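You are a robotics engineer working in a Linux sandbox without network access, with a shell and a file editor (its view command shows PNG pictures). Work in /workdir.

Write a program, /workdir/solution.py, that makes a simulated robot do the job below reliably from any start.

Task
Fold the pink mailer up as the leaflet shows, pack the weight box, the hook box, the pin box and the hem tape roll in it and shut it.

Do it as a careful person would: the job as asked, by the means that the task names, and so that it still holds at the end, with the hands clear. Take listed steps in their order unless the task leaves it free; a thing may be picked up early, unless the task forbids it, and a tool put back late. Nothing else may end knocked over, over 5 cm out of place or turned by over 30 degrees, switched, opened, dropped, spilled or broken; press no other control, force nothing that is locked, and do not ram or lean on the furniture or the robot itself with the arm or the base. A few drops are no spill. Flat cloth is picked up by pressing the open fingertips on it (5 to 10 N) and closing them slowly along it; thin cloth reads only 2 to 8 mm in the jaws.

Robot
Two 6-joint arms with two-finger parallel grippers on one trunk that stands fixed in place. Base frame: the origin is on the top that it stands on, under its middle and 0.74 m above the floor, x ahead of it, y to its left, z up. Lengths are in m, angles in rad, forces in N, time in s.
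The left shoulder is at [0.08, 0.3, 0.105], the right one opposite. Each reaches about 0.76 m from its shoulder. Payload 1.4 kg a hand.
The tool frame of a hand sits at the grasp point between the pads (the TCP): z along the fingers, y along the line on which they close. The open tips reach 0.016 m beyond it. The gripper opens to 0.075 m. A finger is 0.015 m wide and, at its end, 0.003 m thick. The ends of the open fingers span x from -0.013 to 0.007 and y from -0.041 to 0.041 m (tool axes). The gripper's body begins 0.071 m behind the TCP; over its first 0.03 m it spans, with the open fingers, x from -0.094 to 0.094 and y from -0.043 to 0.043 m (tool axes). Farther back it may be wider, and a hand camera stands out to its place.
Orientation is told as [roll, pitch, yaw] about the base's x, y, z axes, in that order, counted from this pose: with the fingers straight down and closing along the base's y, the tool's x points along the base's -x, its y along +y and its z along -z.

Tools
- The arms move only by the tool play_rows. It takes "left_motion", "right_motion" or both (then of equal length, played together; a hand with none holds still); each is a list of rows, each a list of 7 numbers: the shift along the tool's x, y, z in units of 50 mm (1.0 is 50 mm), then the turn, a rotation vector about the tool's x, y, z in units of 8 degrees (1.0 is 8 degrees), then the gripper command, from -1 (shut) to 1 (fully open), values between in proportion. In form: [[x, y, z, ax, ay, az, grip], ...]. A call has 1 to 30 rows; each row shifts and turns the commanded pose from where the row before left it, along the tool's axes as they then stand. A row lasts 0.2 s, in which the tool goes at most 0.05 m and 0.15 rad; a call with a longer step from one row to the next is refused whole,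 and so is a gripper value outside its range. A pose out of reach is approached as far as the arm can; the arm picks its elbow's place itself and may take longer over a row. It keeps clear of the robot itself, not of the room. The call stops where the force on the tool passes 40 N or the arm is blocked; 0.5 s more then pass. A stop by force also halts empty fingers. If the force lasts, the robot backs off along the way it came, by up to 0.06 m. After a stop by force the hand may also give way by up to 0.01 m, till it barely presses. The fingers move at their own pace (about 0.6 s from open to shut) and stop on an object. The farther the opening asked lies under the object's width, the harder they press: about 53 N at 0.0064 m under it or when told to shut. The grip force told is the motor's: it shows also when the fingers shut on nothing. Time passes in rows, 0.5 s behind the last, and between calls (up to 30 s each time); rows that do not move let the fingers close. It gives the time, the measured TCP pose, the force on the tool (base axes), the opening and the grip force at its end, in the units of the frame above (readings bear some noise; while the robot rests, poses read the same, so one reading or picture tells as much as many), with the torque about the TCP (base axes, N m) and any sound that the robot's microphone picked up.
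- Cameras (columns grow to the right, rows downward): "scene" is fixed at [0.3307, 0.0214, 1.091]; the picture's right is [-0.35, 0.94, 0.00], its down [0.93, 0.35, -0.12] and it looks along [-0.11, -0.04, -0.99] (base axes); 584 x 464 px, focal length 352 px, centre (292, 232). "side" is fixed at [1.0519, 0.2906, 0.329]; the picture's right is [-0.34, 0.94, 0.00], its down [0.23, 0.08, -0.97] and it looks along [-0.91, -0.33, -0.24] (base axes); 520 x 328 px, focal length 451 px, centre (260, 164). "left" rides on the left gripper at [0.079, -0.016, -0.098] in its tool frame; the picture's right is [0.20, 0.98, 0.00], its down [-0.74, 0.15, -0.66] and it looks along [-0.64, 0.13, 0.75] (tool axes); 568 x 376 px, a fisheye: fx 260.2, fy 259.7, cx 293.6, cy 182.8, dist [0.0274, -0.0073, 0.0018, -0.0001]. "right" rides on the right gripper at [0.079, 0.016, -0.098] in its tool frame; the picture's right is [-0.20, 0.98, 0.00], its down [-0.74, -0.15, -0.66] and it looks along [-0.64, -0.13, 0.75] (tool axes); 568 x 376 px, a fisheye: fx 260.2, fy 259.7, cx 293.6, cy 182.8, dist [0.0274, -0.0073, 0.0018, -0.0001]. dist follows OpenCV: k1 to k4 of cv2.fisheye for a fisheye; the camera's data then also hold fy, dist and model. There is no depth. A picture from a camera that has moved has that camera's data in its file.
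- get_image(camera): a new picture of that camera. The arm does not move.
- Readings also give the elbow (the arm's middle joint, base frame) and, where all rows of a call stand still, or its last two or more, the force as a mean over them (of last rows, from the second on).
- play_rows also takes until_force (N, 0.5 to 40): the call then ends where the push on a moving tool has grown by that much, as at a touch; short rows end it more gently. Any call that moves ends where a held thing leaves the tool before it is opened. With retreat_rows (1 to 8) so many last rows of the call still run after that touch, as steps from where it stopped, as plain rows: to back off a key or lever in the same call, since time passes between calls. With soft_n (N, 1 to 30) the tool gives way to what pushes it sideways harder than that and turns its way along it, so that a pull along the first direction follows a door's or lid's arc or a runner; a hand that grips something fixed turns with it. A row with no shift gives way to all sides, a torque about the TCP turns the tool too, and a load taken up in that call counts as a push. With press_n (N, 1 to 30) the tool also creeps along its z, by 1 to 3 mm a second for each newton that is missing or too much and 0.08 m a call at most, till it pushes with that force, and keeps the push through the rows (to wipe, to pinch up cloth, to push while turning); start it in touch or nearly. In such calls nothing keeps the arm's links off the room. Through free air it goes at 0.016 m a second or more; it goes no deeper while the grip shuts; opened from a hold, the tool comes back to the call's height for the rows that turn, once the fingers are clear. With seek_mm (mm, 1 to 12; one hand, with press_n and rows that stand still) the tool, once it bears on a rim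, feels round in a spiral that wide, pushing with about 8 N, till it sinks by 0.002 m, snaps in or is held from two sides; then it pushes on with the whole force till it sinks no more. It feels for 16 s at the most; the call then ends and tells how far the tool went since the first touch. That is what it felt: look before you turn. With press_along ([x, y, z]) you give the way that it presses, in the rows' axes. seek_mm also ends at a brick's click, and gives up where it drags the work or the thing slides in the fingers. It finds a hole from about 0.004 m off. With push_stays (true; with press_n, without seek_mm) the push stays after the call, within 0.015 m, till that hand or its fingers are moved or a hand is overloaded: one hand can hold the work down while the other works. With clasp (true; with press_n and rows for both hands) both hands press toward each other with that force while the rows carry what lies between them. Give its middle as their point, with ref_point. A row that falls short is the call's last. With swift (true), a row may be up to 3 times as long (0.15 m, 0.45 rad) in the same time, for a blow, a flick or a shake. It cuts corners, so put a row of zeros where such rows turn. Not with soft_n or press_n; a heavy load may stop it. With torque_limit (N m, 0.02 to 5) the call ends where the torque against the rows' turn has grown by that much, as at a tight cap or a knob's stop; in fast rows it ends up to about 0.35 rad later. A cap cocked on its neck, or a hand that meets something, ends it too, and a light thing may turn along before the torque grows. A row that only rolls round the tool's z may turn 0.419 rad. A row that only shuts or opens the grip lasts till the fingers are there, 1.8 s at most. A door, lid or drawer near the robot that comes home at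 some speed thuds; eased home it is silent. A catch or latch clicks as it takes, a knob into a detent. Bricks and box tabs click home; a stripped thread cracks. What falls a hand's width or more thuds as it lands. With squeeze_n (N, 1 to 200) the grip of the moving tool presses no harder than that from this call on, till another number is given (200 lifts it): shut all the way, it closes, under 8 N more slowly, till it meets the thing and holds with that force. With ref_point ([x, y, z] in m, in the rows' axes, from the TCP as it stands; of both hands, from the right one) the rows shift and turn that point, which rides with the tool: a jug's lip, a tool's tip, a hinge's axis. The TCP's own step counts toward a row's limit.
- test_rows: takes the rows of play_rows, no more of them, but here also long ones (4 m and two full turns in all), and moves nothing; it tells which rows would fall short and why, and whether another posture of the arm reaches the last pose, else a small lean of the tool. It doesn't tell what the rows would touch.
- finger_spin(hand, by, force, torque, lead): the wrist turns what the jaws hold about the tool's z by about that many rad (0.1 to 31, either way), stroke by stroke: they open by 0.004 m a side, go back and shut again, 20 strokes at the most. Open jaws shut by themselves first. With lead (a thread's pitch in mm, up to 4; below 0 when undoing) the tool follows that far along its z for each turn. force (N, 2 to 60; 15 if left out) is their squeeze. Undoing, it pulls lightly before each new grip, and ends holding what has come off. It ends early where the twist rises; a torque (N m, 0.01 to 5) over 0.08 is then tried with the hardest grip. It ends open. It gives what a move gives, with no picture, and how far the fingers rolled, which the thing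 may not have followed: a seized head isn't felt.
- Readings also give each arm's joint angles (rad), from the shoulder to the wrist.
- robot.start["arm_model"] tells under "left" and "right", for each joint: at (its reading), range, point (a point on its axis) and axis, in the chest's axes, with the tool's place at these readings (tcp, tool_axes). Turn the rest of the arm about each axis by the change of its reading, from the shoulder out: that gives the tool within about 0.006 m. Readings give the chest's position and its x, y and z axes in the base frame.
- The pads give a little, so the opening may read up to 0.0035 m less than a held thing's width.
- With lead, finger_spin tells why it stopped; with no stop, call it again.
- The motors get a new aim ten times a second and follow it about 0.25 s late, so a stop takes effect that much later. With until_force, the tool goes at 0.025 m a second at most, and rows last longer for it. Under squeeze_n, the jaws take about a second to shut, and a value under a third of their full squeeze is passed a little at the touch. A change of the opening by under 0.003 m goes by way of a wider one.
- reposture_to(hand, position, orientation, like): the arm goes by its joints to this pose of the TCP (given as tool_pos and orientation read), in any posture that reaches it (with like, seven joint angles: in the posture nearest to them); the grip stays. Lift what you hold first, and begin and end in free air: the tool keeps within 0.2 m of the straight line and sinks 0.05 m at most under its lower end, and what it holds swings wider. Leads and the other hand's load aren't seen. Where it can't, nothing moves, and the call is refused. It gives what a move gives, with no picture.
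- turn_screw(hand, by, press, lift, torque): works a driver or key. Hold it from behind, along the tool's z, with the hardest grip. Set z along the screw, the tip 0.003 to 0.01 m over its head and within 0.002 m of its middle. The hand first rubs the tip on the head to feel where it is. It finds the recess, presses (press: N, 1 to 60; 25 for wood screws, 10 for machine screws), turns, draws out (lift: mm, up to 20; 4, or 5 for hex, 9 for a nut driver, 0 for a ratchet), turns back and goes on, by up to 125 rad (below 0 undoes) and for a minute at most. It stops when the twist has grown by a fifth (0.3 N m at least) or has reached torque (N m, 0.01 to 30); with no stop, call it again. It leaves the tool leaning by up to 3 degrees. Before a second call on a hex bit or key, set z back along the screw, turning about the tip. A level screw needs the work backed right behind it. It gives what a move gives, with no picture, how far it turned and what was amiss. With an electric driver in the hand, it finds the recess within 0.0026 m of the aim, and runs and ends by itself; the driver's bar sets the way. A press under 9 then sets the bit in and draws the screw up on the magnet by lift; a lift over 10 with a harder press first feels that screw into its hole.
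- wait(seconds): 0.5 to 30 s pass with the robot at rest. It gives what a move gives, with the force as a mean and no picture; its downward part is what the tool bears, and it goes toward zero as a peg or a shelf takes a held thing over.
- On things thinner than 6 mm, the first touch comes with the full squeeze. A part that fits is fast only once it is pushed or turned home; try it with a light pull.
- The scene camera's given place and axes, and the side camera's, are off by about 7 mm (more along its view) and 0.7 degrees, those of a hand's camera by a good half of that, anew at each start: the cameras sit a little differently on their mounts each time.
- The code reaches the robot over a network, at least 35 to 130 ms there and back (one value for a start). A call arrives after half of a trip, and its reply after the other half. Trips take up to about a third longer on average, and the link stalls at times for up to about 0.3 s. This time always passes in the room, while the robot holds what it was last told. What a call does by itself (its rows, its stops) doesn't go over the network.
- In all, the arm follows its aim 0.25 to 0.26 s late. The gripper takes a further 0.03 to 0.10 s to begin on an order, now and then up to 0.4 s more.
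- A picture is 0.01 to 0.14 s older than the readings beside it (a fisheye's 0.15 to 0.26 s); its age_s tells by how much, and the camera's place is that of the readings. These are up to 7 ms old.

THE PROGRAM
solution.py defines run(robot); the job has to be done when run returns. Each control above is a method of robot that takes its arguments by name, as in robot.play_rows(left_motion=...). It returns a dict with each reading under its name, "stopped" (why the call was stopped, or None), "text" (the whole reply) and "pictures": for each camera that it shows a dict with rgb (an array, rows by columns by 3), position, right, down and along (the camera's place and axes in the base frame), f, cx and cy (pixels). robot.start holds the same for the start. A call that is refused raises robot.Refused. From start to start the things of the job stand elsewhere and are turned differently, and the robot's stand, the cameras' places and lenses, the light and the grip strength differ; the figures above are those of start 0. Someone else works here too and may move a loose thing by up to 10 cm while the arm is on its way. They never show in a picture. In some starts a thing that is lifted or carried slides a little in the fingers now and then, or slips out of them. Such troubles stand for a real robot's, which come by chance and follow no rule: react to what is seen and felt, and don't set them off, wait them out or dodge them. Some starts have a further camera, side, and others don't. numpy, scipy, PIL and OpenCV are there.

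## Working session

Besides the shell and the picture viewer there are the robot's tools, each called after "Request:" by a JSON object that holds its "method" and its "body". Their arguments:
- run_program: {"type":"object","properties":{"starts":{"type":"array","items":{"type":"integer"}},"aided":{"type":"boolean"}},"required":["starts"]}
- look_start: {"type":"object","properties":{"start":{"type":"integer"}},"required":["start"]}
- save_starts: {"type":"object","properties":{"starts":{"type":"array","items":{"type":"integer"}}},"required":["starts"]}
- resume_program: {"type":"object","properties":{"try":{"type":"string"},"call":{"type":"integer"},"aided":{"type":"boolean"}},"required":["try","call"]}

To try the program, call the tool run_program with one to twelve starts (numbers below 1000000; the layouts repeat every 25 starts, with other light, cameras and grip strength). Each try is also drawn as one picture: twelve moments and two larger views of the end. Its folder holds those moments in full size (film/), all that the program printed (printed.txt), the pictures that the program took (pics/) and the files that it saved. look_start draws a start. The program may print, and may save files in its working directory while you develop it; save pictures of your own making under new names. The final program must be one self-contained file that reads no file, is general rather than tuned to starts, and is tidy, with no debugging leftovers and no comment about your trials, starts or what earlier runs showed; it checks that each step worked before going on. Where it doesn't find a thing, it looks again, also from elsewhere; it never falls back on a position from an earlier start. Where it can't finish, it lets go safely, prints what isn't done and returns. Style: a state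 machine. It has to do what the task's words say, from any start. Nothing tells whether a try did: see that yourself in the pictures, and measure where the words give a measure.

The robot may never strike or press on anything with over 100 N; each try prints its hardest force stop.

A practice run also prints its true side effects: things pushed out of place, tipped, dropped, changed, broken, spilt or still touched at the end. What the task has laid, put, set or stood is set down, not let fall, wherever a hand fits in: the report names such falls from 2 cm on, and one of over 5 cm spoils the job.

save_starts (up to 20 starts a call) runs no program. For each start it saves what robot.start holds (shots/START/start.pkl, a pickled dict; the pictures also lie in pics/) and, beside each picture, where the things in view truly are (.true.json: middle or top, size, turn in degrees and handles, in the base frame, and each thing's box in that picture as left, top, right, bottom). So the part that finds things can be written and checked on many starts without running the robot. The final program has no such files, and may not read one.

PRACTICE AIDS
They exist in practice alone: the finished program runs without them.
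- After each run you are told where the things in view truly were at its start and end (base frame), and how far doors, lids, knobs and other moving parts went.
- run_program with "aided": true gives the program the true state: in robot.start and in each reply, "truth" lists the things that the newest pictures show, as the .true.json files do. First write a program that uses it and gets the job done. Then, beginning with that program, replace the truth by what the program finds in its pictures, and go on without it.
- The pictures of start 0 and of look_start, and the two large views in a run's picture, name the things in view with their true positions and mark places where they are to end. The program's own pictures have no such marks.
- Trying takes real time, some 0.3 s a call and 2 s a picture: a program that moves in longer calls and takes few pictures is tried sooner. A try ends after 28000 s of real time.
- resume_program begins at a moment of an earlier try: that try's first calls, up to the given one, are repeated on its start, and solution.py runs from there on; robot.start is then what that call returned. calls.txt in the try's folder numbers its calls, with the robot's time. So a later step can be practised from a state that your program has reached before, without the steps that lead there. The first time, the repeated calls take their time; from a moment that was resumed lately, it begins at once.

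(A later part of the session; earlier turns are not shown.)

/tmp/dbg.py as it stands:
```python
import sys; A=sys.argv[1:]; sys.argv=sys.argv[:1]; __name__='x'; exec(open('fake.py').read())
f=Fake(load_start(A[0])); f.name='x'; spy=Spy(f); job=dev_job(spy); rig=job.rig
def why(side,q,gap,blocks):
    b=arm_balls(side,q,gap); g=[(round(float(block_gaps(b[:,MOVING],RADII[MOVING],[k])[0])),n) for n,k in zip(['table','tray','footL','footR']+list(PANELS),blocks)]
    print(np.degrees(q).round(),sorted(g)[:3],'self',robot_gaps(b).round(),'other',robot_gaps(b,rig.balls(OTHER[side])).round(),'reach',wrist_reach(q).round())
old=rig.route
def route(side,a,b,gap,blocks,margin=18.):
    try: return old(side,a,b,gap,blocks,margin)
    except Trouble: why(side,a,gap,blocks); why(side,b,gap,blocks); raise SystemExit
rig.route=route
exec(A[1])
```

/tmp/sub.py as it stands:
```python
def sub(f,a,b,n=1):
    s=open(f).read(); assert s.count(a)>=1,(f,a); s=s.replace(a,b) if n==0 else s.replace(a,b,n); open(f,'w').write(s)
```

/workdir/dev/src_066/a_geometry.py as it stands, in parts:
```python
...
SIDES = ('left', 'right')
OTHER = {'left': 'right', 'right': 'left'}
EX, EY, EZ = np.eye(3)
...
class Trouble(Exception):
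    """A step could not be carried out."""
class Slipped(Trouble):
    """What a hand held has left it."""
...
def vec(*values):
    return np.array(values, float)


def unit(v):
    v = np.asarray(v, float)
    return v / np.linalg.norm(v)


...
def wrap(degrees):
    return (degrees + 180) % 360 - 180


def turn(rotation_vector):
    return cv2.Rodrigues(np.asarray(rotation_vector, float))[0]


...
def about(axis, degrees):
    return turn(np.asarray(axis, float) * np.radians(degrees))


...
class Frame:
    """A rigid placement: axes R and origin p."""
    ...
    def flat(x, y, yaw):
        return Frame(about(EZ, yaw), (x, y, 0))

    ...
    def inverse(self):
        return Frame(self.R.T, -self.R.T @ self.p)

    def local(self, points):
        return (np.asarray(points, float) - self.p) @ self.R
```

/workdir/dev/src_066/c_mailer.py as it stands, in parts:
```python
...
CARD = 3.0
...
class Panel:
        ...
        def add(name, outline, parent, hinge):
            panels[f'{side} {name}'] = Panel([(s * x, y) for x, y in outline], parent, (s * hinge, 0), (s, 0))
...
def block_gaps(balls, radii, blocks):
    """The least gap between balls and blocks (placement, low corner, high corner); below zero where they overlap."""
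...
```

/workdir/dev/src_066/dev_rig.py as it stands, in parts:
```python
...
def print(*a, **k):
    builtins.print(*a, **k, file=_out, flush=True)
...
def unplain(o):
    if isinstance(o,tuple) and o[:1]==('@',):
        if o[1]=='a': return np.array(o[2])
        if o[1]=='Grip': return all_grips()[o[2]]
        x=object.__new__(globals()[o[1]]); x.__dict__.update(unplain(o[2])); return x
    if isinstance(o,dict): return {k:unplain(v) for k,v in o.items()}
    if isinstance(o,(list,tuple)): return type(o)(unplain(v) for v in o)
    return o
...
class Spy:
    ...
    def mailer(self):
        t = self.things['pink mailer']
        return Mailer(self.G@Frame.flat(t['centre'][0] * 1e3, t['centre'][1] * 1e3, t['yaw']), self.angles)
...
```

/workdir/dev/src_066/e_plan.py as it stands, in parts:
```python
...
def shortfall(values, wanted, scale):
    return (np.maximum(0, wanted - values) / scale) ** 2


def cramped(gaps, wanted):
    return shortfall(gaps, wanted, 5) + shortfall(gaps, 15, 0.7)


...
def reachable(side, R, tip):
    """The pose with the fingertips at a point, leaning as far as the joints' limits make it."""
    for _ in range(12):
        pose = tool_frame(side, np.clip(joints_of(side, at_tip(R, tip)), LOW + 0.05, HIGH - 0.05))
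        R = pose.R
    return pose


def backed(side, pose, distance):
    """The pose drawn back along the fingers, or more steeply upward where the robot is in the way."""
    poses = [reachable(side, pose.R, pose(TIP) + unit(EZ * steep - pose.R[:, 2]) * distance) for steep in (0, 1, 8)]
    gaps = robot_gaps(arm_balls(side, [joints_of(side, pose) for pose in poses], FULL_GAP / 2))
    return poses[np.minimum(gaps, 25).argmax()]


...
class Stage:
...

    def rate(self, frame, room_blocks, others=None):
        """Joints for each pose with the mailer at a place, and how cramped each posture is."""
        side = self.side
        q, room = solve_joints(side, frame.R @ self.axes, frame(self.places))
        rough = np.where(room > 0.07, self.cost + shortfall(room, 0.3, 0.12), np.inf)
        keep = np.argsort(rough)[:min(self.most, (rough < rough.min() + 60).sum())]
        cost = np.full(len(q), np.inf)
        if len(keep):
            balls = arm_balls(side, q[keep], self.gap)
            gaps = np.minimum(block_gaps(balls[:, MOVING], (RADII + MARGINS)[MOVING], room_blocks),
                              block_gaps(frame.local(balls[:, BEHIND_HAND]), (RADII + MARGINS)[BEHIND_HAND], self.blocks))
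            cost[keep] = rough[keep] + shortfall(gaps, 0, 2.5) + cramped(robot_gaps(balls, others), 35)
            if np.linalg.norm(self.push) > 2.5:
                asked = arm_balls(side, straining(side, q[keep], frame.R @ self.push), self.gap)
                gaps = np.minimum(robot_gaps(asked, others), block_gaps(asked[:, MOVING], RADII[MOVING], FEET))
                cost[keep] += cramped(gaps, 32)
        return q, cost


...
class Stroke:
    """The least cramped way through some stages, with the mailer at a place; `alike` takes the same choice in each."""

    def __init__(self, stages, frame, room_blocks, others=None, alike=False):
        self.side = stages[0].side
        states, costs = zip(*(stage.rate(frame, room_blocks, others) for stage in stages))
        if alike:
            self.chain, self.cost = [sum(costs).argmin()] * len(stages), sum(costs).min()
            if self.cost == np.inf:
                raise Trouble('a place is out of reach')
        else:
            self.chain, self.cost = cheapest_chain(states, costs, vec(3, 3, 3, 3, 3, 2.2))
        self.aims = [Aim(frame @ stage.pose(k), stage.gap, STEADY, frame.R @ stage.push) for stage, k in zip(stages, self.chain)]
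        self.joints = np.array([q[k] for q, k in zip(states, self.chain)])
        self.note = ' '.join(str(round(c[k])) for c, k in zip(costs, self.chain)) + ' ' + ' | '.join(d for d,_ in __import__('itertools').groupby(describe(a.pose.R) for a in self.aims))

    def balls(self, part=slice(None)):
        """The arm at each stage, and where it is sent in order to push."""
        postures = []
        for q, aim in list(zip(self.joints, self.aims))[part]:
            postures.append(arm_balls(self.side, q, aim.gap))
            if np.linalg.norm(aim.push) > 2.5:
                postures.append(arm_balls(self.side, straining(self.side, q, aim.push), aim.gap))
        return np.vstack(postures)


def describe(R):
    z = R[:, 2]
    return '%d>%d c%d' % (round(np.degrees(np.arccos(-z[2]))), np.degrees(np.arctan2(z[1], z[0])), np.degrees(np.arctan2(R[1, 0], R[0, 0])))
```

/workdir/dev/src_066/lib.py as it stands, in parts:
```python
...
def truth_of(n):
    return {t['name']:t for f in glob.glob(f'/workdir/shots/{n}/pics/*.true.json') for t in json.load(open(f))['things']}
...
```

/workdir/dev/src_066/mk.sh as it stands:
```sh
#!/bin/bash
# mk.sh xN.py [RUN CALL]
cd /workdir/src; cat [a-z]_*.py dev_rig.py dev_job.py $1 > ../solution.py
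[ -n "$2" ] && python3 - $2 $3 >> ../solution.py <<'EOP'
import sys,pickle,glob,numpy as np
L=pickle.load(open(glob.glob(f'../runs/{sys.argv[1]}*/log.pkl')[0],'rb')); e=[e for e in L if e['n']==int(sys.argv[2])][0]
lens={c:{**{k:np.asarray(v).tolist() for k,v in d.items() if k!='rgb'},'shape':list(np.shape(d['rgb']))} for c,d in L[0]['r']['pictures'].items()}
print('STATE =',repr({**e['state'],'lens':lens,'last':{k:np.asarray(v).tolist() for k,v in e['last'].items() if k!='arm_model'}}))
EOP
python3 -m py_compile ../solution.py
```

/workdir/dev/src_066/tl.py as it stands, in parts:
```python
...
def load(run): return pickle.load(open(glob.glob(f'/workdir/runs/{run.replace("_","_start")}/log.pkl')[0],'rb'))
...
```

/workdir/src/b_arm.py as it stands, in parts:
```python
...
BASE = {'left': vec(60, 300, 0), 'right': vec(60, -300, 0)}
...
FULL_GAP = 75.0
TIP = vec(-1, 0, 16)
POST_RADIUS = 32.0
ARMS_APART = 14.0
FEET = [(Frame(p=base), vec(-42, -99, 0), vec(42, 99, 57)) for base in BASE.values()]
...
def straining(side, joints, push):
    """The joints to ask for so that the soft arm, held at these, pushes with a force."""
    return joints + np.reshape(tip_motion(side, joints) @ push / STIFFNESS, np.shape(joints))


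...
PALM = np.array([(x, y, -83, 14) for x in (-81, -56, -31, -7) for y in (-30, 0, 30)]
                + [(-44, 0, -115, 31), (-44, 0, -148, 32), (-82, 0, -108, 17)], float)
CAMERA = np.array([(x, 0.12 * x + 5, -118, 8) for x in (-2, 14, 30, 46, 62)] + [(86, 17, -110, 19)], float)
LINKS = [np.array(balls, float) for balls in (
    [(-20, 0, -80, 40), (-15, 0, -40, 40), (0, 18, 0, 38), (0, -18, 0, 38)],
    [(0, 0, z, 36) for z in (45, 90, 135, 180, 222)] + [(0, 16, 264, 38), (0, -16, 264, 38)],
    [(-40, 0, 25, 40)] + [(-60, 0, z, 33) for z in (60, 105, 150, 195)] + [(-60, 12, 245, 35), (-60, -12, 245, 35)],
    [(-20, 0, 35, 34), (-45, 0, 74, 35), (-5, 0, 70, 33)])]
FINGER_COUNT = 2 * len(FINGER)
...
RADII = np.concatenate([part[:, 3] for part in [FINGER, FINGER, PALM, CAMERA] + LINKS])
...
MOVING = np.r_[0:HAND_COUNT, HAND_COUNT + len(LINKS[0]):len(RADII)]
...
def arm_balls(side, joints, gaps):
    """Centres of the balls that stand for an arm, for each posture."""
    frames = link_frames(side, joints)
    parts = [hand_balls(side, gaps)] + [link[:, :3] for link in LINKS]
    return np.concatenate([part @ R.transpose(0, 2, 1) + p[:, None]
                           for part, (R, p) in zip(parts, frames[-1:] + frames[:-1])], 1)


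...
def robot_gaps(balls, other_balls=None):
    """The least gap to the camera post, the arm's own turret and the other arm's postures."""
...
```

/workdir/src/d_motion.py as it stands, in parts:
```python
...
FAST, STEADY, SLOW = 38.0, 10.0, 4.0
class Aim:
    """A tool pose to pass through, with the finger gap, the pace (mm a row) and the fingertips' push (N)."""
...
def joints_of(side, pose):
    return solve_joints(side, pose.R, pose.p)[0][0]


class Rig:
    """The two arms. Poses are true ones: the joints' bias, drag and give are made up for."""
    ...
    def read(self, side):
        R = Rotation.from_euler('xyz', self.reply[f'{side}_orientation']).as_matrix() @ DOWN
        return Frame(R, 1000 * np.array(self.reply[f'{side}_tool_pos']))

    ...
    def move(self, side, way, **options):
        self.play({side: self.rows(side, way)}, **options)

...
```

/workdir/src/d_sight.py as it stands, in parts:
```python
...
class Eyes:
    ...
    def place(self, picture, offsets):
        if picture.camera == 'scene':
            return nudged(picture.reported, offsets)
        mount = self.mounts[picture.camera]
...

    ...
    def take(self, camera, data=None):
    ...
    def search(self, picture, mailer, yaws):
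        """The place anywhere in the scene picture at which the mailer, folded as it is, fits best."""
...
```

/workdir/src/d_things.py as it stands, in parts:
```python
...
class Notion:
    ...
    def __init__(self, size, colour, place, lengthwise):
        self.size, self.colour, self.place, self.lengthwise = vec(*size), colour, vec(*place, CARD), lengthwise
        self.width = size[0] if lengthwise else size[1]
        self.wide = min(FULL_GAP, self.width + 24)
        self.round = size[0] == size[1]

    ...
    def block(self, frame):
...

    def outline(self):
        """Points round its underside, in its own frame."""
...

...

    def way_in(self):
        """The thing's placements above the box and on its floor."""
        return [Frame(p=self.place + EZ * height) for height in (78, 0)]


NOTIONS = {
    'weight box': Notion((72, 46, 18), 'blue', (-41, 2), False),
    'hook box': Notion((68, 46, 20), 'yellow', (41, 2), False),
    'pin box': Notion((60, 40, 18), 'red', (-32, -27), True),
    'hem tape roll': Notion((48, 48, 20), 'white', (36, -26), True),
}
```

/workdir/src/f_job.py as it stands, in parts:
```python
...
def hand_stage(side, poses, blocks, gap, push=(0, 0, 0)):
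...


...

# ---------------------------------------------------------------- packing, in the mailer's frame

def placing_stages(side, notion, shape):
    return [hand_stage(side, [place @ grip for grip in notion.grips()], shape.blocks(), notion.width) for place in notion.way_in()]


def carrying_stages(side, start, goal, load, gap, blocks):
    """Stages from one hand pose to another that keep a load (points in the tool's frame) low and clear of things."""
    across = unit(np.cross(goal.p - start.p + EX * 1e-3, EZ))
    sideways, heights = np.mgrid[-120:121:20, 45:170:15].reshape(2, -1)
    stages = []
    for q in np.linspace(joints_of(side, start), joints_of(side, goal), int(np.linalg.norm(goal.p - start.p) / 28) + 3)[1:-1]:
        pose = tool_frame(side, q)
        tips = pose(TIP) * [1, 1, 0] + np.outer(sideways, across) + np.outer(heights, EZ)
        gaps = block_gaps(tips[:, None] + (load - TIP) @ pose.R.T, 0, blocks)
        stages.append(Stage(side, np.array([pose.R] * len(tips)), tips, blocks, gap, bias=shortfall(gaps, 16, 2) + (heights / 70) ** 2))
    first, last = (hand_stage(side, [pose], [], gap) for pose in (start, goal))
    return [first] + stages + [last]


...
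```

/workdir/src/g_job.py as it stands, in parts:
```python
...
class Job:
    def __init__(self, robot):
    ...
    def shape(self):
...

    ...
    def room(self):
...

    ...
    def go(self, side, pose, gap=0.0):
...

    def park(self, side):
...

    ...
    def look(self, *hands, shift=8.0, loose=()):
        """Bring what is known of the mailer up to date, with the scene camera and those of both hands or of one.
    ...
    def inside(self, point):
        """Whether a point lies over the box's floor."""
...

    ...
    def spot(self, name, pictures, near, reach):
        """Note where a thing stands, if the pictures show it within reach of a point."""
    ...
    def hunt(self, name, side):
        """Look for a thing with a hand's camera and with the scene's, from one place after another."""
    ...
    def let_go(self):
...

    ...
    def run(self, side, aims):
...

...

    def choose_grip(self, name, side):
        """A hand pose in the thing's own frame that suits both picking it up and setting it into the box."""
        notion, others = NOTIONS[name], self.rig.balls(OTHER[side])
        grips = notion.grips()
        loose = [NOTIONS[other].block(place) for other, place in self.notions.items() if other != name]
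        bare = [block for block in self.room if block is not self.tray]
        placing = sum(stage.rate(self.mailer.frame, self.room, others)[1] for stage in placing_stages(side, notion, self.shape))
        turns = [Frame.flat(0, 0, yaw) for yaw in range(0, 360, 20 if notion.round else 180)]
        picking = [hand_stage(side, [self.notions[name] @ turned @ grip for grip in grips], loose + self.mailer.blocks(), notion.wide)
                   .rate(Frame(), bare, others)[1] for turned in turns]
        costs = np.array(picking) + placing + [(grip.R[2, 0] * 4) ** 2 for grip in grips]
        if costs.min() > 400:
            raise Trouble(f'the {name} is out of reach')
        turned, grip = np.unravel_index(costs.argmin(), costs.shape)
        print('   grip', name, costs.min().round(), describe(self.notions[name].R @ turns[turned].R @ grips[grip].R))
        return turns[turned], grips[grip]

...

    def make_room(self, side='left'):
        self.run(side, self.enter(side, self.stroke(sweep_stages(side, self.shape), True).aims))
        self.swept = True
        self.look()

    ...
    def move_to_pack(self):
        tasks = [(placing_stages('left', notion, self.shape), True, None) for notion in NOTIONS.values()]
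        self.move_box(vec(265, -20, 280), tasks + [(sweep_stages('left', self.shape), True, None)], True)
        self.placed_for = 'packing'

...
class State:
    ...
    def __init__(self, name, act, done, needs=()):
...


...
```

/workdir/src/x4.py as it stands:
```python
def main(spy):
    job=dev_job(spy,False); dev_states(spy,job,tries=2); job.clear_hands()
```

```bash
cd /workdir; grep -h -i "other arm\|each other\|itself" runs/0{14,15,41,58}*/out.txt | cut -c1-300; cd src; cat lib.py; cat > /tmp/aa.py <<'EOF'
exec(open('/workdir/src/tl.py').read().split("if __name__")[0])
import re
names=['fing']*FINGER_COUNT+['palm%d'%i for i in range(len(PALM))]+['cam%d'%i for i in range(len(CAMERA))]+[f'{n}{i}' for n,l in zip(('tur','up','fore','wr'),LINKS) for i in range(len(l))]
def gap(e):
    r=e['last']; rig=Rig.__new__(Rig); rig.reply=r
    b={s:arm_balls(s,joints_of(s,rig.read(s)),rig.gap(s))[0] for s in SIDES}
    d=np.linalg.norm(b['left'][:,None]-b['right'],axis=2)-RADII[:,None]-RADII
    i,j=np.unravel_index(d.argmin(),d.shape); return d.min(),names[i],names[j]
import os
out=[]
for f in sorted(glob.glob('/workdir/runs/*/log.pkl')):
    n=int(f.split('/')[3][:3])
    if n<30: continue
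    try: L=pickle.load(open(f,'rb'))
    except Exception as ex: continue
    for e in L:
        if 'last' not in e or e['name']=='get_image': continue
        g=gap(e); ref=[k for k in e['r'] if 'out of reach' in k and 'other arm' in str(e['r'][k])]
        if ref: print('REF',f.split('/')[3],e['n'],round(g[0]),g[1:],e['r'][ref[0]])
        elif g[0]<38: out.append((round(g[0]),f.split('/')[3],e['n'],g[1:]))
seen=set()
for o in sorted(out):
    if (o[3]) not in seen: seen.add(o[3]); print(o)
EOF
OMP_NUM_THREADS=1 python3 /tmp/aa.py
```

```text
   ! 3 ['the left forearm leant on something, up to 39 N: ', 'hardest press of base, trunk or arm so far: 33 N', 'stopped (left hand): the arm was blocked (forearm on the other arm); the commanded pose is now the measured one']
   ! 45 ['right hand out of reach, approached as far as the arm can: row 2 (row 2: the arm would meet the other arm; short by 0.017 m and 0.0 rad)']
   ! 15 None ['right hand out of reach, approached as far as the arm can: row 26 (row 26: the arm would meet the other arm; short by 0.008 m and 0.07 rad)']
   ! 246 None ['right hand out of reach, approached as far as the arm can: row 8 (row 8: the arm would meet the other arm; short by 0.005 m and 0.035 rad)']
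import glob,pickle,time,json,sys
for f in sorted(glob.glob('/workdir/src/[a-z]_*.py')): exec(compile(open(f).read(),f,'exec'))
np.set_printoptions(precision=1,suppress=True,linewidth=200)
class Still:
    Refused=Exception
    def __init__(s,start): s.start=start
def truth_of(n):
    return {t['name']:t for f in glob.glob(f'/workdir/shots/{n}/pics/*.true.json') for t in json.load(open(f))['things']}
def draw(pic,mailer,scale=1,extra=None):
    im=pic.rgb.astype('u1')[...,::-1].copy(); im[pic.hidden]=im[pic.hidden]*.6+[60,0,0]
    im=cv2.resize(im,None,fx=scale,fy=scale,interpolation=cv2.INTER_CUBIC)
    for m,c in ((extra,(0,255,0)),(mailer,(0,255,255))):
        if m is not None:
            for o in np.split(np.int32(np.round(((pic.project(card_rims(m))+.5)*scale-.5)*16)),RIM_ENDS): cv2.polylines(im,[o],True,c,1,cv2.LINE_AA,4)
    return im
def sheet(ims,cols,name='/workdir/dev/v.png'):
    h=max(i.shape[0] for i in ims); w=max(i.shape[1] for i in ims); ims=[cv2.copyMakeBorder(i,0,h-i.shape[0],0,w-i.shape[1],0) for i in ims]
    ims+=[np.zeros((h,w,3),'u1')]*(-len(ims)%cols); cv2.imwrite(name,np.vstack([np.hstack(ims[k:k+cols]) for k in range(0,len(ims),cols)]))
REF 041_start0 15 38 ('palm0', 'fing') row 26 (row 26: the arm would meet the other arm; short by 0.008 m and 0.07 rad)
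REF 058_start4 246 60 ('fore2', 'fing') row 8 (row 8: the arm would meet the other arm; short by 0.005 m and 0.035 rad)
REF 066_start4 119 32 ('wr1', 'palm2') row 24 (row 24: the arm would meet the other arm; short by 0.011 m and 0.017 rad)
(14, '042_start0', 40, ('fing', 'fing'))
(30, '030_start0', 26, ('wr1', 'cam5'))
(30, '066_start6', 114, ('palm2', 'fing'))
(32, '036_start0', 19, ('palm11', 'fing'))
(32, '066_start4', 120, ('wr1', 'palm2'))
(33, '038_start0', 128, ('wr1', 'palm0'))
(33, '066_start0', 135, ('palm2', 'cam5'))
(35, '066_start4', 143, ('palm2', 'palm5'))
(36, '066_start8', 63, ('wr1', 'fing'))
(37, '066_start4', 121, ('fing', 'palm2'))
```

```bash
cd /workdir/src; cat > /tmp/aa.py <<'EOF'
exec(open('/workdir/src/tl.py').read().split("if __name__")[0])
import re
names=['fing']*FINGER_COUNT+['palm%d'%i for i in range(len(PALM))]+['cam%d'%i for i in range(len(CAMERA))]+[f'{n}{i}' for n,l in zip(('tur','up','fore','wr'),LINKS) for i in range(len(l))]
def gap(P,G):
    b={s:arm_balls(s,joints_of(s,P[s]),G[s])[0] for s in SIDES}
    d=np.linalg.norm(b['left'][:,None]-b['right'],axis=2)-RADII[:,None]-RADII
    i,j=np.unravel_index(d.argmin(),d.shape); return round(d.min()),names[i],names[j]
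out=[]
for f in sorted(glob.glob('/workdir/runs/*/log.pkl')):
    n=int(f.split('/')[3][:3])
    if n<38: continue
    L=pickle.load(open(f,'rb'))
    for e0,e in zip(L,L[1:]):
        if e['name']!='play_rows' or 'state' not in e: continue
        try: sent=unplain(e['state']['rig']['sent'])
        except Exception: continue
        rig=Rig.__new__(Rig); rig.reply=e['last']; G={s:rig.gap(s) for s in SIDES}; read={s:rig.read(s) for s in SIDES}
        ref=[k for k in e['r'] if 'out of reach' in k and 'other arm' in str(e['r'][k])]
        if len(L)>0 and max(len(v) for k,v in e['kw'].items() if 'motion' in k)>=30 and not ref: continue
        if ref:
            txt=e['r'][ref[0]]; row=int(re.search(r'row (\d+)',txt).group(1)); print('REF',f.split('/')[3],e['n'],txt,'read',gap(read,G), {k:len(v) for k,v in e['kw'].items()})
            P=dict(sent); N=max(len(v) for k,v in e['kw'].items() if 'motion' in k)
            for k in range(N,row-3,-1):
                if k<=row: print('    row',k,'sent/sent',gap(P,G),'readL/sentR',gap({'left':read['left'],'right':P['right']},G), (P['right'].p-read['right'].p).round(),(P['left'].p-read['left'].p).round())
                for s in SIDES:
                    m=e['kw'].get(s+'_motion')
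                    if m and k>0: r=np.array(m[k-1]); P[s]=P[s]@Frame(turn(r[3:6]*np.radians(8)),r[:3]*50).inverse()
        else:
            g=gap(sent,G)
            if g[0]<40: out.append((g,gap(read,G),f.split('/')[3],e['n']))
seen=set()
for o in sorted(out):
    if (o[0][1:]) not in seen: seen.add(o[0][1:]); print(o)
EOF
OMP_NUM_THREADS=1 python3 /tmp/aa.py
```

```text
REF 066_start4 119 row 24 (row 24: the arm would meet the other arm; short by 0.011 m and 0.017 rad) read (32, 'wr1', 'palm2') {'right_motion': 27}
    row 24 sent/sent (13, 'wr1', 'palm2') readL/sentR (16, 'wr1', 'palm2') [-7. 14. 10.] [ 0. -1. -3.]
    row 23 sent/sent (21, 'wr1', 'palm2') readL/sentR (24, 'wr1', 'palm2') [-1.  7.  9.] [ 0. -1. -3.]
    row 22 sent/sent (30, 'wr1', 'palm2') readL/sentR (34, 'wr1', 'palm2') [5. 0. 4.] [ 0. -1. -3.]
((25, 'fing', 'fing'), (27, 'fing', 'fing'), '066_start6', 151)
((25, 'wr1', 'cam5'), (39, 'fing', 'fing'), '066_start0', 115)
((26, 'palm2', 'fing'), (30, 'palm2', 'fing'), '066_start6', 114)
((29, 'wr1', 'palm2'), (32, 'wr1', 'palm2'), '066_start4', 120)
((32, 'palm2', 'cam5'), (33, 'palm2', 'cam5'), '066_start0', 135)
((39, 'fing', 'palm2'), (37, 'fing', 'palm2'), '066_start4', 121)
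```

```bash
cd /workdir/src; cat > /tmp/e1.py <<'EOF'
exec(open('/tmp/sub.py').read())
sub('b_arm.py','ARMS_APART = 14.0','ARMS_APART = 8.0')
sub('e_plan.py','''    def rate(self, frame, room_blocks, others=None):
        """Joints for each pose with the mailer at a place, and how cramped each posture is."""''','''    def rate(self, rig, frame, room_blocks, others=None):
        """Joints for each pose with the mailer at a place, and how cramped each posture is, as it is and as it is asked for."""''')
sub('e_plan.py','''            cost[keep] = rough[keep] + shortfall(gaps, 0, 2.5) + cramped(robot_gaps(balls, others), 35)
            if np.linalg.norm(self.push) > 2.5:
                asked = arm_balls(side, straining(side, q[keep], frame.R @ self.push), self.gap)
                gaps = np.minimum(robot_gaps(asked, others), block_gaps(asked[:, MOVING], RADII[MOVING], FEET))
                cost[keep] += cramped(gaps, 32)
''','''            asked = arm_balls(side, straining(side, q[keep], frame.R @ self.push) - rig.bias[side], self.gap)
            robot = np.min([robot_gaps(balls), robot_gaps(asked, others), block_gaps(asked[:, MOVING], RADII[MOVING], FEET) + 3], 0)
            cost[keep] = rough[keep] + shortfall(gaps, 0, 2.5) + cramped(robot, 35)
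''')
sub('e_plan.py','''    def __init__(self, stages, frame, room_blocks, others=None, alike=False):
        self.side = stages[0].side
        states, costs = zip(*(stage.rate(frame, room_blocks, others) for stage in stages))''','''    def __init__(self, rig, stages, frame, room_blocks, others=None, alike=False):
        self.side = stages[0].side
        self.bias = rig.bias[self.side]
        states, costs = zip(*(stage.rate(rig, frame, room_blocks, others) for stage in stages))''')
sub('e_plan.py','''        """The arm at each stage, and where it is sent in order to push."""
        postures = []
        for q, aim in list(zip(self.joints, self.aims))[part]:
            postures.append(arm_balls(self.side, q, aim.gap))
            if np.linalg.norm(aim.push) > 2.5:
                postures.append(arm_balls(self.side, straining(self.side, q, aim.push), aim.gap))
        return np.vstack(postures)''','''        """The arm at each stage, and where it is sent in order to get there and to push."""
        return np.vstack([arm_balls(self.side, [q, straining(self.side, q, aim.push) - self.bias], [aim.gap] * 2)
                          for q, aim in list(zip(self.joints, self.aims))[part]])''')
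s=open('g_job.py').read()
s=s.replace('Stroke(','Stroke(self.rig, ').replace('.rate(','.rate(self.rig, ')
open('g_job.py','w').write(s)
EOF
python3 /tmp/e1.py; ./mk.sh x4.py; time ./fk.sh 4 0 11 8
```

```text
 pack the pin box: the pin box is out of reach
 pack the pin box: the pin box is out of reach
 pack the pin box: LEFT ['pack the pin box']
 pack the pin box: 4 robot time 449 cpu 48.2
 set the box between the arms: station 38 108 [245. 80.] 275 [6, 30, 2, 57]
 shut the lid: LEFT []
 shut the lid: 0 robot time 639 cpu 60.3
 fold up the front wall: press 94 94 24>-30 c-125
 fold up the front wall: FAKE: robot gap 47, table gap -4 ('both', 0, 5, [[197.0, 159.0, -18.0], [258.0, 111.0, 15.0]]) ['raise_front_wall', 'fold_wal
 fold up the front wall: FAKE: robot gap 54, table gap 5 ('both', 0, 15, [[197.0, 159.0, -18.0], [244.0, 89.0, -22.0]]) ['raise_front_wall', 'fold_wal
 set the box between the arms: station 42 102 [245. 0.] 275 [5, 30, 0, 57]
 shut the lid: LEFT []
 shut the lid: 11 robot time 678 cpu 61.3
 fold up the back wall: station 37 72 [ 175. -115.] 230 [36, 26]
 fold in the right front ear: way 78
 set the box near the tray: station 1 71 [305. -80.] 265 [0, 29, 5, 5, 20]
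 set the box between the arms: there is no room for the hands
 set the box between the arms: there is no room for the hands
 set the box between the arms: LEFT ['set the box between the arms']
 set the box between the arms: 8 robot time 535 cpu 60.1
real	2m2.850s
user	3m37.811s
sys	0m1.365s
```

```bash
cd /workdir/src; grep -A45 "^set the box near" /tmp/fake_4.txt | cut -c1-200; grep -A12 "^set the box near" /tmp/fake_8.txt | cut -c1-200; OMP_NUM_THREADS=1 python3 /tmp/dbg.py 4@13 "
print(job.mailer.frame.p,job.mailer.frame.yaw,{k:(v.p,v.yaw) for k,v in job.notions.items()})
name='pin box';side='left'
notion, others = NOTIONS[name], rig.balls(OTHER[side]); grips=notion.grips()
bare = [b for b in job.room if b is not job.tray]
print(sum(stage.rate(rig,job.mailer.frame, job.room, others)[1] for stage in placing_stages(side, notion, job.shape)))
for t in (0,180):
  st=hand_stage(side, [job.notions[name] @ Frame.flat(0,0,t) @ grip for grip in grips], job.mailer.blocks(), notion.wide)
  print(st.rate(rig,Frame(), bare, others)[1], solve_joints(side,st.axes,st.places)[1].round(2).tolist())
"
```

```text
set the box near the tray
   @ 9 278 365
   station 1 37 [230.  50.] 315 [0, 2, 7, 2, 27]
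pack the weight box
   @ 10 282 367
   ! 283 None ['heard: click']
   grip weight box 1.0 12>42 c-137
   seen [0. 0. 0.] 0 1
   carry 166 [48, 60, 60, 60, 60, 60, 45, 135, 75, 45, 45, 165, 105, 135, 105, 90, 60, 88]
pack the hook box
   @ 11 293 401
   grip hook box 2.0 12>35 c-144
   seen [0. 0. 0.] 0 1
   carry 67 [50, 60, 60, 150, 135, 120, 90, 90, 45, 45, 60, 60, 90, 90]
push the first two boxes back
   @ 12 303 429
   stroke left 27 3 22 0 0 1 18>44 c-135
pack the pin box
   @ 13 310 438
   in ['pack', 'approach', 'choose_grip']
  the pin box is out of reach
pack the pin box
   @ 13 320 449
   in ['pack', 'approach', 'choose_grip']
  the pin box is out of reach
LEFT ['pack the pin box']
4 robot time 449 cpu 48.2
set the box near the tray
   @ 9 334 433
   station 1 71 [305. -80.] 265 [0, 29, 5, 5, 20]
   way 11
   legs 0.0 [('left', '0>0 c-90', [-94.0, -25.0, 32.0], 5)]
   ! 335 None ['heard: click']
pack the weight box
   @ 10 343 440
   grip weight box 1.0 12>-31 c148
   seen [0. 0. 0.] 0 1
   carry 12 [48, 45, 45, 45, 45, 45, 45, 90, 90, 90, 88]
pack the hook box
   @ 11 351 457
[230.  50.   0.] -45.000000000000014 {'pin box': (array([593., 267.,   5.]), np.float64(-139.0)), 'hem tape roll': (array([514., 202.,   5.]), np.float64(-141.0))}
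[ inf  inf  inf 54.5  inf  inf  inf  6.8  7.9  inf]
[inf inf inf inf inf 0.  0.2 inf inf inf] [-1.83, -1.19, -0.57, -0.23, -0.18, 0.77, 0.24, -0.32, -0.92, -1.53]
[0.  0.2 inf inf inf inf inf inf inf inf] [0.77, 0.24, -0.32, -0.92, -1.53, -1.83, -1.19, -0.57, -0.23, -0.18]
```

```bash
cd /workdir/src; ls ../shots | sort -n | tr '\n' ' '; cat > /tmp/it.py <<'EOF'
exec(open('/workdir/src/lib.py').read())
for n in sorted(map(int,__import__('os').listdir('/workdir/shots'))):
    T=truth_of(n); s=f'{n:3d} '
    t=T['notions order tray']; s+=f"tray {np.round(np.array(t['centre'][:2])*1e3)} {t['yaw']:.0f} |"
    for k in NOTIONS:
        if k not in T: s+=' ?'; continue
        p=np.array(T[k]['centre'][:2])*1e3; d=p-BASE['left'][:2]; h=np.degrees(np.arctan2(d[1],d[0]))
        s+=f" r{np.linalg.norm(d):.0f} h{h:.0f} rel{wrap(2*(T[k]['yaw']-h))/2:.0f} |"
    print(s)
EOF
python3 /tmp/it.py
```

```text
0 1 2 3 4 5 6 7 8 9 10 11 12 13 14 15 16 17 18 19 20 21 22 23 24   0 tray [402. 228.] -46 | r286 h-13 rel-29 | r375 h-21 rel-28 | r335 h-1 rel-43 | r414 h-11 rel-35 |
  1 tray [368. 313.] 60 | r320 h-9 rel73 | r369 h6 rel51 | r249 h-3 rel65 | r309 h14 rel46 |
  2 tray [382. 416.] 131 | r399 h15 rel-60 | r365 h30 rel-82 | r330 h9 rel-56 | r288 h26 rel-75 |
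  3 tray [356. 274.] 99 | r350 h-12 rel-65 | r328 h5 rel-89 | r279 h-17 rel-62 | r250 h4 rel-85 |
  4 tray [529. 265.] -141 | r485 h3 rel40 | r407 h-5 rel41 | r534 h-4 rel45 | r464 h-12 rel51 |
  5 tray [417. 231.] -128 | r358 h-1 rel57 | r307 h-16 rel65 | r423 h-7 rel61 | r381 h-20 rel72 |
  6 tray [422. 337.] -82 | r327 h15 rel87 | r332 h-3 rel-82 | r405 h13 rel87 | r409 h-1 rel-81 |
  7 tray [377. 419.] -58 | r294 h29 rel-83 | r316 h10 rel-71 | r372 h29 rel-85 | r390 h14 rel-72 |
  8 tray [324. 191.] 145 | r345 h-18 rel-13 | r248 h-11 rel-27 | r330 h-31 rel-2 | r228 h-29 rel-6 |
  9 tray [365. 154.] 109 | r401 h-27 rel-40 | r335 h-15 rel-59 | r352 h-36 rel-33 | r274 h-24 rel-47 |
 10 tray [348. 382.] -123 | r318 h27 rel34 | r235 h15 rel39 | r363 h16 rel43 | r293 h3 rel54 |
 11 tray [121. 525.] 92 | r203 h60 rel36 | r294 h70 rel19 | r175 h82 rel12 | r276 h86 rel6 |
 12 tray [402. 207.] 173 | r402 h-9 rel6 | r300 h-9 rel-1 | r412 h-20 rel15 | r313 h-24 rel17 |
 13 tray [372. 283.] 124 | r375 h-6 rel-46 | r319 h8 rel-67 | r318 h-15 rel-39 | r250 h1 rel-57 |
 14 tray [396. 414.] 20 | r308 h11 rel13 | r409 h13 rel4 | r305 h26 rel-4 | r408 h24 rel-4 |
 15 tray [384. 344.] -35 | r263 h9 rel-40 | r343 h-3 rel-35 | r322 h19 rel-52 | r391 h7 rel-42 |
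 16 tray [181. 581.] -176 | r365 h62 rel-54 | r324 h78 rel-77 | r301 h55 rel-49 | r249 h73 rel-69 |
 17 tray [347. 241.] -132 | r293 h1 rel51 | r235 h-17 rel62 | r354 h-8 rel58 | r309 h-23 rel71 |
 18 tray [408. 160.] -30 | r320 h-28 rel2 | r422 h-28 rel-5 | r333 h-14 rel-14 | r432 h-18 rel-12 |
 19 tray [356. 296.] 125 | r358 h-4 rel-47 | r305 h11 rel-69 | r301 h-13 rel-40 | r234 h4 rel-59 |
 20 tray [392. 380.] -48 | r284 h19 rel-63 | r338 h3 rel-54 | r357 h24 rel-70 | r402 h10 rel-58 |
 21 tray [438. 253.] 42 | r382 h-17 rel63 | r444 h-5 rel44 | r318 h-9 rel53 | r389 h2 rel40 |
 22 tray [445. 470.] 62 | r409 h15 rel51 | r485 h24 rel35 | r356 h24 rel40 | r441 h32 rel30 |
 23 tray [395. 386.] -26 | r282 h15 rel-37 | r365 h5 rel-34 | r338 h25 rel-49 | r410 h14 rel-40 |
 24 tray [368. 347.] -136 | r336 h19 rel29 | r247 h9 rel32 | r375 h8 rel38 | r299 h-3 rel47 |
```

```bash
cd /workdir/src; OMP_NUM_THREADS=1 python3 /tmp/dbg.py 4@10 "
name='weight box';side='left'; notion=NOTIONS[name]
job.let_go(); job.park('right')
grip,pose=job.approach(name,side); job.pick_up(name,side,pose)
lifted=reachable(side, pose.R, pose(TIP) + EZ * 36)
blocks = job.mailer.blocks() + [NOTIONS[o].block(p) for o, p in job.notions.items()]
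stages = carrying_stages(side, lifted, job.mailer.frame @ notion.way_in()[0] @ grip, grip.local(notion.outline()), 36, blocks)
way = Stroke(rig,stages, Frame(), job.room, rig.balls('right'))
for s,k,q,a in zip(stages,way.chain,way.joints,way.aims): print(a.pose(TIP).round(),describe(a.pose.R),np.degrees(q).round(),round(s.cost[k]),round(s.rate(rig,Frame(),job.room)[1][k]))
print(job.mailer.frame(card_rims(job.shape))[[RIM_PANELS[i]==list(PANELS).index('left lid wing') for i in range(len(RIMS))]].round())
"
```

```text
   ! 283 None ['heard: click']
   grip weight box 1.0 12>42 c-137
   seen [0. 0. 0.] 0 1
[544. 328.  48.] 12>42 c-137 [  4.  52.  43.  76.  -8. -39.] 0 1
[524. 314.  60.] 12>37 c-142 [  2.  44.  54.  72.  -7. -35.] 1 1
[513. 285.  60.] 12>32 c-147 [ -2.  41.  60.  70.  -7. -34.] 1 1
[499. 258.  60.] 12>27 c-152 [ -5.  37.  65.  67.  -6. -32.] 1 1
[484. 232.  60.] 12>22 c-157 [ -9.  34.  70.  65.  -6. -31.] 1 1
[455. 225.  60.] 12>17 c-162 [-10.  27.  81.  61.  -5. -27.] 1 1
[435. 203.  45.] 12>12 c-168 [-14.  25.  88.  57.  -5. -26.] 4 4
[426. 167. 135.] 12>6 c-173 [-20.  26.  66.  78.  -5. -26.] 4 5
[462.  67.  75.] 12>1 c-178 [-30.  45.  48.  76.  -6. -31.] 1 2
[462.  20.  45.] 12>-3 c176 [-35.  54.  40.  76.  -6. -30.] 0 2
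[438.   7.  45.] 12>-8 c171 [-37.  49.  49.  72.  -6. -28.] 11 11
[356.  78. 165.] 12>-14 c166 [-37.  22.  64.  83.  -4. -22.] 72 75
[389. -11. 105.] 12>-19 c160 [-43.  43.  45.  81.  -5. -24.] 25 27
[353.  -1. 135.] 12>-24 c155 [-45.  34.  53.  82.  -4. -21.] 4 6
[329.  -4. 105.] 12>-29 c150 [-48.  28.  69.  71.  -4. -18.] 2 2
[294.  11.  90.] 12>-34 c145 [-51.  20.  85.  64.  -3. -16.] 2 2
[259.  28.  60.] 12>-39 c140 [-54.  13. 101.  55.  -3. -13.] 1 1
[202.  80.  88.] 12>-45 c134 [-57.  -4. 113.  60.  -2. -12.] 0 0
[[216. 159.  68.]
 [210. 167.  72.]
 [205. 177.  78.]
 [202. 189.  88.]
 [200. 201. 102.]
 [199. 213. 116.]
 [207. 220. 134.]
 [214. 228. 153.]
 [235. 213. 161.]
 [256. 199. 169.]
 [246. 189. 144.]
 [236. 179. 119.]
 [226. 169.  93.]]
```

```bash
cd /workdir/src; cat > /tmp/e1.py <<'EOF'
exec(open('/tmp/sub.py').read())
sub('e_plan.py','frame, room_blocks, others=None, alike=False):\n        self.side','frame, room_blocks, others=None, alike=False, steadiness=1.0):\n        self.side')
sub('e_plan.py','vec(3, 3, 3, 3, 3, 2.2))','steadiness * vec(3, 3, 3, 3, 3, 2.2))')
sub('f_job.py','np.mgrid[-120:121:20, 45:170:15]','np.mgrid[-160:161:20, 45:215:14]')
s=open('f_job.py').read()
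a=s.index('def placing_stages'); b=s.index('def carrying_stages')
s=s[:a]+'''def placing_stages(side, notion, place, blocks):
    """The notion's grips with it held over a place, and standing there."""
    return [hand_stage(side, [raised @ place @ grip for grip in notion.grips()], blocks, notion.width) for raised in (OVER, Frame())]


'''+s[b:]
s=s.replace("# ---------------------------------------------------------------- packing, in the mailer's frame\n","# ---------------------------------------------------------------- packing\n\nOVER = Frame(p=EZ * 78)\n\n")
open('f_job.py','w').write(s)
sub('d_things.py','''
    def way_in(self):
        """The thing's placements above the box and on its floor."""
        return [Frame(p=self.place + EZ * height) for height in (78, 0)]
''','')
sub('d_things.py','vec(*place, CARD), lengthwise','Frame(p=(*place, CARD)), lengthwise')
s=open('g_job.py').read()
a=s.index('    def choose_grip'); b=s.index('    def make_room')
s=s[:a]+'''    def obstacles(self, name):
        """The card and the loose things other than one."""
        return self.mailer.blocks() + [NOTIONS[other].block(place) for other, place in self.notions.items() if other != name]

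    def choose_grip(self, name, side, place):
        """How cramped it is at best to pick a thing up and set it at a place; and the turn of its frame and the grip for that."""
        notion, others, blocks = NOTIONS[name], self.rig.balls(OTHER[side]), self.obstacles(name)
        grips, bare = notion.grips(), [block for block in self.room if block is not self.tray]
        placing = sum(stage.rate(self.rig, Frame(), self.room, others)[1] for stage in placing_stages(side, notion, place, blocks))
        turns = [Frame.flat(0, 0, yaw) for yaw in range(0, 360, 20 if notion.round else 180)]
        picking = [hand_stage(side, [self.notions[name] @ turned @ grip for grip in grips], blocks, notion.wide)
                   .rate(self.rig, Frame(), bare, others)[1] for turned in turns]
        costs = np.array(picking) + placing + [(grip.R[2, 0] * 4) ** 2 for grip in grips]
        turned, grip = np.unravel_index(costs.argmin(), costs.shape)
        print('   grip', name, costs.min().round(), describe(self.notions[name].R @ turns[turned].R @ grips[grip].R))
        return costs.min(), turns[turned], grips[grip]

    def halfway(self, name, side):
        """A free place on the table, in easy reach, at which a thing can be gripped anew."""
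        here, base = self.notions[name], BASE[side]
        swings = [about(EZ, degrees) for degrees in range(-40, 41, 10)]
        places = [Frame(R @ here.R, base + R @ unit((here.p - base) * [1, 1, 0]) * reach) for R in swings for reach in range(240, 400, 25)]
        centres = np.array([place.p for place in places])
        gaps = np.minimum(block_gaps(centres[:, None] * [1, 1, 0] + np.outer((15, 60, 120), EZ), 0, self.obstacles(name) + self.room[1:]),
                          self.edge.local(centres)[:, 1])
        return places[(np.minimum(gaps, 90) - np.linalg.norm(centres - here.p, axis=1) / 20).argmax()]

    def approach(self, name, side, place):
        """Bring the open hand over a thing, going after it if it has moved; returns the grip and the pose for it."""
        for _ in range(3):
            cost, turned, grip = self.choose_grip(name, side, place)
            if cost > 400:
                raise Trouble(f'the {name} is out of reach')
            expected = self.notions.pop(name) @ turned
            self.go(side, backed(side, expected @ grip, 60), NOTIONS[name].wide)
            if not self.spot(name, [self.eyes.take(side)], expected.p, 120):
                raise Trouble(f'the {name} is no longer where it was')
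            off = expected.inverse() @ self.notions[name]
            swing = 0 if NOTIONS[name].round else wrap(2 * off.yaw) / 2
            print('   seen', off.p, round(swing), round(NOTIONS[name].score, 2))
            if np.linalg.norm(off.p) < 15 and abs(swing) < 15:
                return grip, expected @ Frame(about(EZ, swing), off.p) @ grip
        raise Trouble(f'the hand does not get over the {name}')

    def pick_up(self, name, side, pose):
        notion = NOTIONS[name]
        self.rig.move(side, [Aim(backed(side, pose, 30), notion.wide), Aim(pose, notion.wide, 8)] + [Aim(pose, notion.shut)] * 4)
        self.last_held = self.notions.pop(name).p
        if abs(self.rig.gap(side) - notion.width) > 5:
            raise Trouble(f'the fingers missed the {name}')

    def bring_over(self, name, side, pose, grip, place):
        """Carry what the hand holds, low and slowly, to above a place; if the way is barred, set it down again."""
        notion, lifted = NOTIONS[name], reachable(side, pose.R, pose(TIP) + EZ * 36)
        try:
            stages = carrying_stages(side, lifted, OVER @ place @ grip, grip.local(notion.outline()), notion.width, self.obstacles(name))
            way = Stroke(self.rig, stages, Frame(), self.room, self.rig.balls(OTHER[side]), steadiness=3)
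            print('   carry', round(way.cost), [round(aim.pose(TIP)[2]) for aim in way.aims])
            self.rig.move(side, [Aim(aim.pose, notion.shut, 15) for aim in way.aims])
        except Slipped:
            self.last_held = self.rig.pose(side)(TIP) * [1, 1, 0]
            raise
        except Trouble:
            self.go(side, lifted, notion.shut)
            self.run(side, [Aim(pose, notion.shut, SLOW)])
            raise

    def transfer(self, name, side, place):
        """Pick a thing up and set it down at a place that is given in the mailer's frame."""
        notion = NOTIONS[name]
        grip, pose = self.approach(name, side, self.mailer.frame @ place)
        self.pick_up(name, side, pose)
        self.bring_over(name, side, pose, grip, self.mailer.frame @ place)
        self.last_held = self.mailer.frame(place.p)
        self.look(side)
        down = self.mailer.frame @ place @ grip
        self.run(side, [Aim(OVER @ down, notion.shut), Aim(Frame(p=EZ * 10) @ down, notion.shut, 12), Aim(down, notion.shut, SLOW)])
        if abs(self.rig.gap(side) - notion.width) > 5:
            raise Slipped(f'the {name} has left the fingers')
        self.rig.move(side, [Aim(down, notion.width + 6)] * 3 + [Aim(OVER @ down, notion.width + 6, 14)])
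        self.notions[name], self.last_held = self.mailer.frame @ place, None

    def pack(self, name, side='left'):
        self.let_go()
        self.park(OTHER[side])
        if name not in self.notions:
            self.hunt(name, side)
        if not self.inside(self.notions[name].p):
            if self.choose_grip(name, side, self.mailer.frame @ NOTIONS[name].place)[0] > 150:
                self.transfer(name, side, self.mailer.frame.inverse() @ self.halfway(name, side))
            self.transfer(name, side, NOTIONS[name].place)
        del self.notions[name]
        self.packed.append(name)

'''+s[b:]
s=s.replace("placing_stages('left', notion, self.shape), True","placing_stages('left', notion, notion.place, self.shape.blocks()), True")
open('g_job.py','w').write(s)
sub('d_things.py',"        self.wide = min(FULL_GAP, self.width + 24)\n","        self.wide, self.shut = min(FULL_GAP, self.width + 24), self.width - 10\n")
EOF
python3 /tmp/e1.py; ./mk.sh x4.py; OMP_NUM_THREADS=1 python3 fake.py 4@10 | cut -c1-200 | grep -v click;  OMP_NUM_THREADS=1 python3 /tmp/dbg.py 8@15 "
print(job.mailer.frame.p,job.mailer.frame.yaw,job.mailer.angles)
winged = job.shape.folded(dict.fromkeys(WINGS, 88))
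tasks = [(tuck_stages(winged, 'right'), True, None), (shut_stages(winged.folded(CREASED), 'right'), True, None)]
tasks += [(job.tuck_holding(side), True, None) for side in SIDES]
for x,y,yaw in ((245,0,275),(245,80,275),(285,0,275),(265,-40,275),(305,-80,265),(285,-40,260),(265,0,260),(265,-80,245)):
  F=Frame.flat(x,y,yaw); c=[]
  for st,al,_ in tasks:
    try: c.append(round(Stroke(rig,st,F,job.room,None,al).cost))
    except Trouble: c.append(None)
  print(x,y,yaw,job.crowding(F.p[None],yaw),c)
"
```

```text
pack the weight box
   @ 10 282 367
   grip weight box 1.0 12>42 c-137
   grip weight box 1.0 12>42 c-137
   seen [0. 0. 0.] 0 1
   carry 242 [48, 59, 59, 73, 101, 143, 157, 129, 101, 101, 45, 45, 101, 115, 115, 101, 87, 88]
pack the hook box
   @ 11 293 398
   grip hook box 2.0 12>35 c-144
   grip hook box 2.0 12>35 c-144
   seen [0. 0. 0.] 0 1
   carry 225 [50, 87, 157, 157, 129, 129, 87, 59, 45, 45, 143, 129, 115, 90]
push the first two boxes back
   @ 12 302 424
   stroke left 27 3 22 0 0 1 18>44 c-135
pack the pin box
   @ 13 309 433
   grip pin box inf 36>131 c-49
   grip pin box 3.0 24>-49 c131
   seen [0. 0. 0.] 0 1
   in ['pack', 'transfer', 'bring_over', '__init__', 'cheapest_chain']
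  a place is out of reach
pack the pin box
   @ 13 324 452
   in ['pack', 'hunt', 'go', 'travel', 'travel_rows']
  a pose is out of the left arm's reach
LEFT ['pack the pin box']
4@10 robot time 452 cpu 5.0
[305. -80.   0.] -95.0 {'front wall': 86.5, 'back wall': 88.5, 'lid': -28.0, 'tuck flap': 0.0, 'left front ear': 89.6, 'left back ear': 89.6, 'left outer wall': 89.6, 'left wall top': 89.6, 'left inner wall': 89.6, 'left lid wing': 0.0, 'right front ear': 89.6, 'right back ear': 89.6, 'right outer wall': 89.6, 'right wall top': 89.6, 'right inner wall': 89.6, 'right lid wing': 0.0}
245 0 275 [15.5] [5, 30, 0, 57]
245 80 275 [80.8] [6, 30, 2, 57]
285 0 275 [57.8] [5, 31, 57, 58]
265 -40 275 [0.] [110, 31, 1, 58]
305 -80 265 [0.] [None, 31, None, 58]
285 -40 260 [0.] [2, 29, None, 1]
265 0 260 [45.6] [4, 29, 59, 0]
265 -80 245 [0.] [4, 16, None, 0]
```

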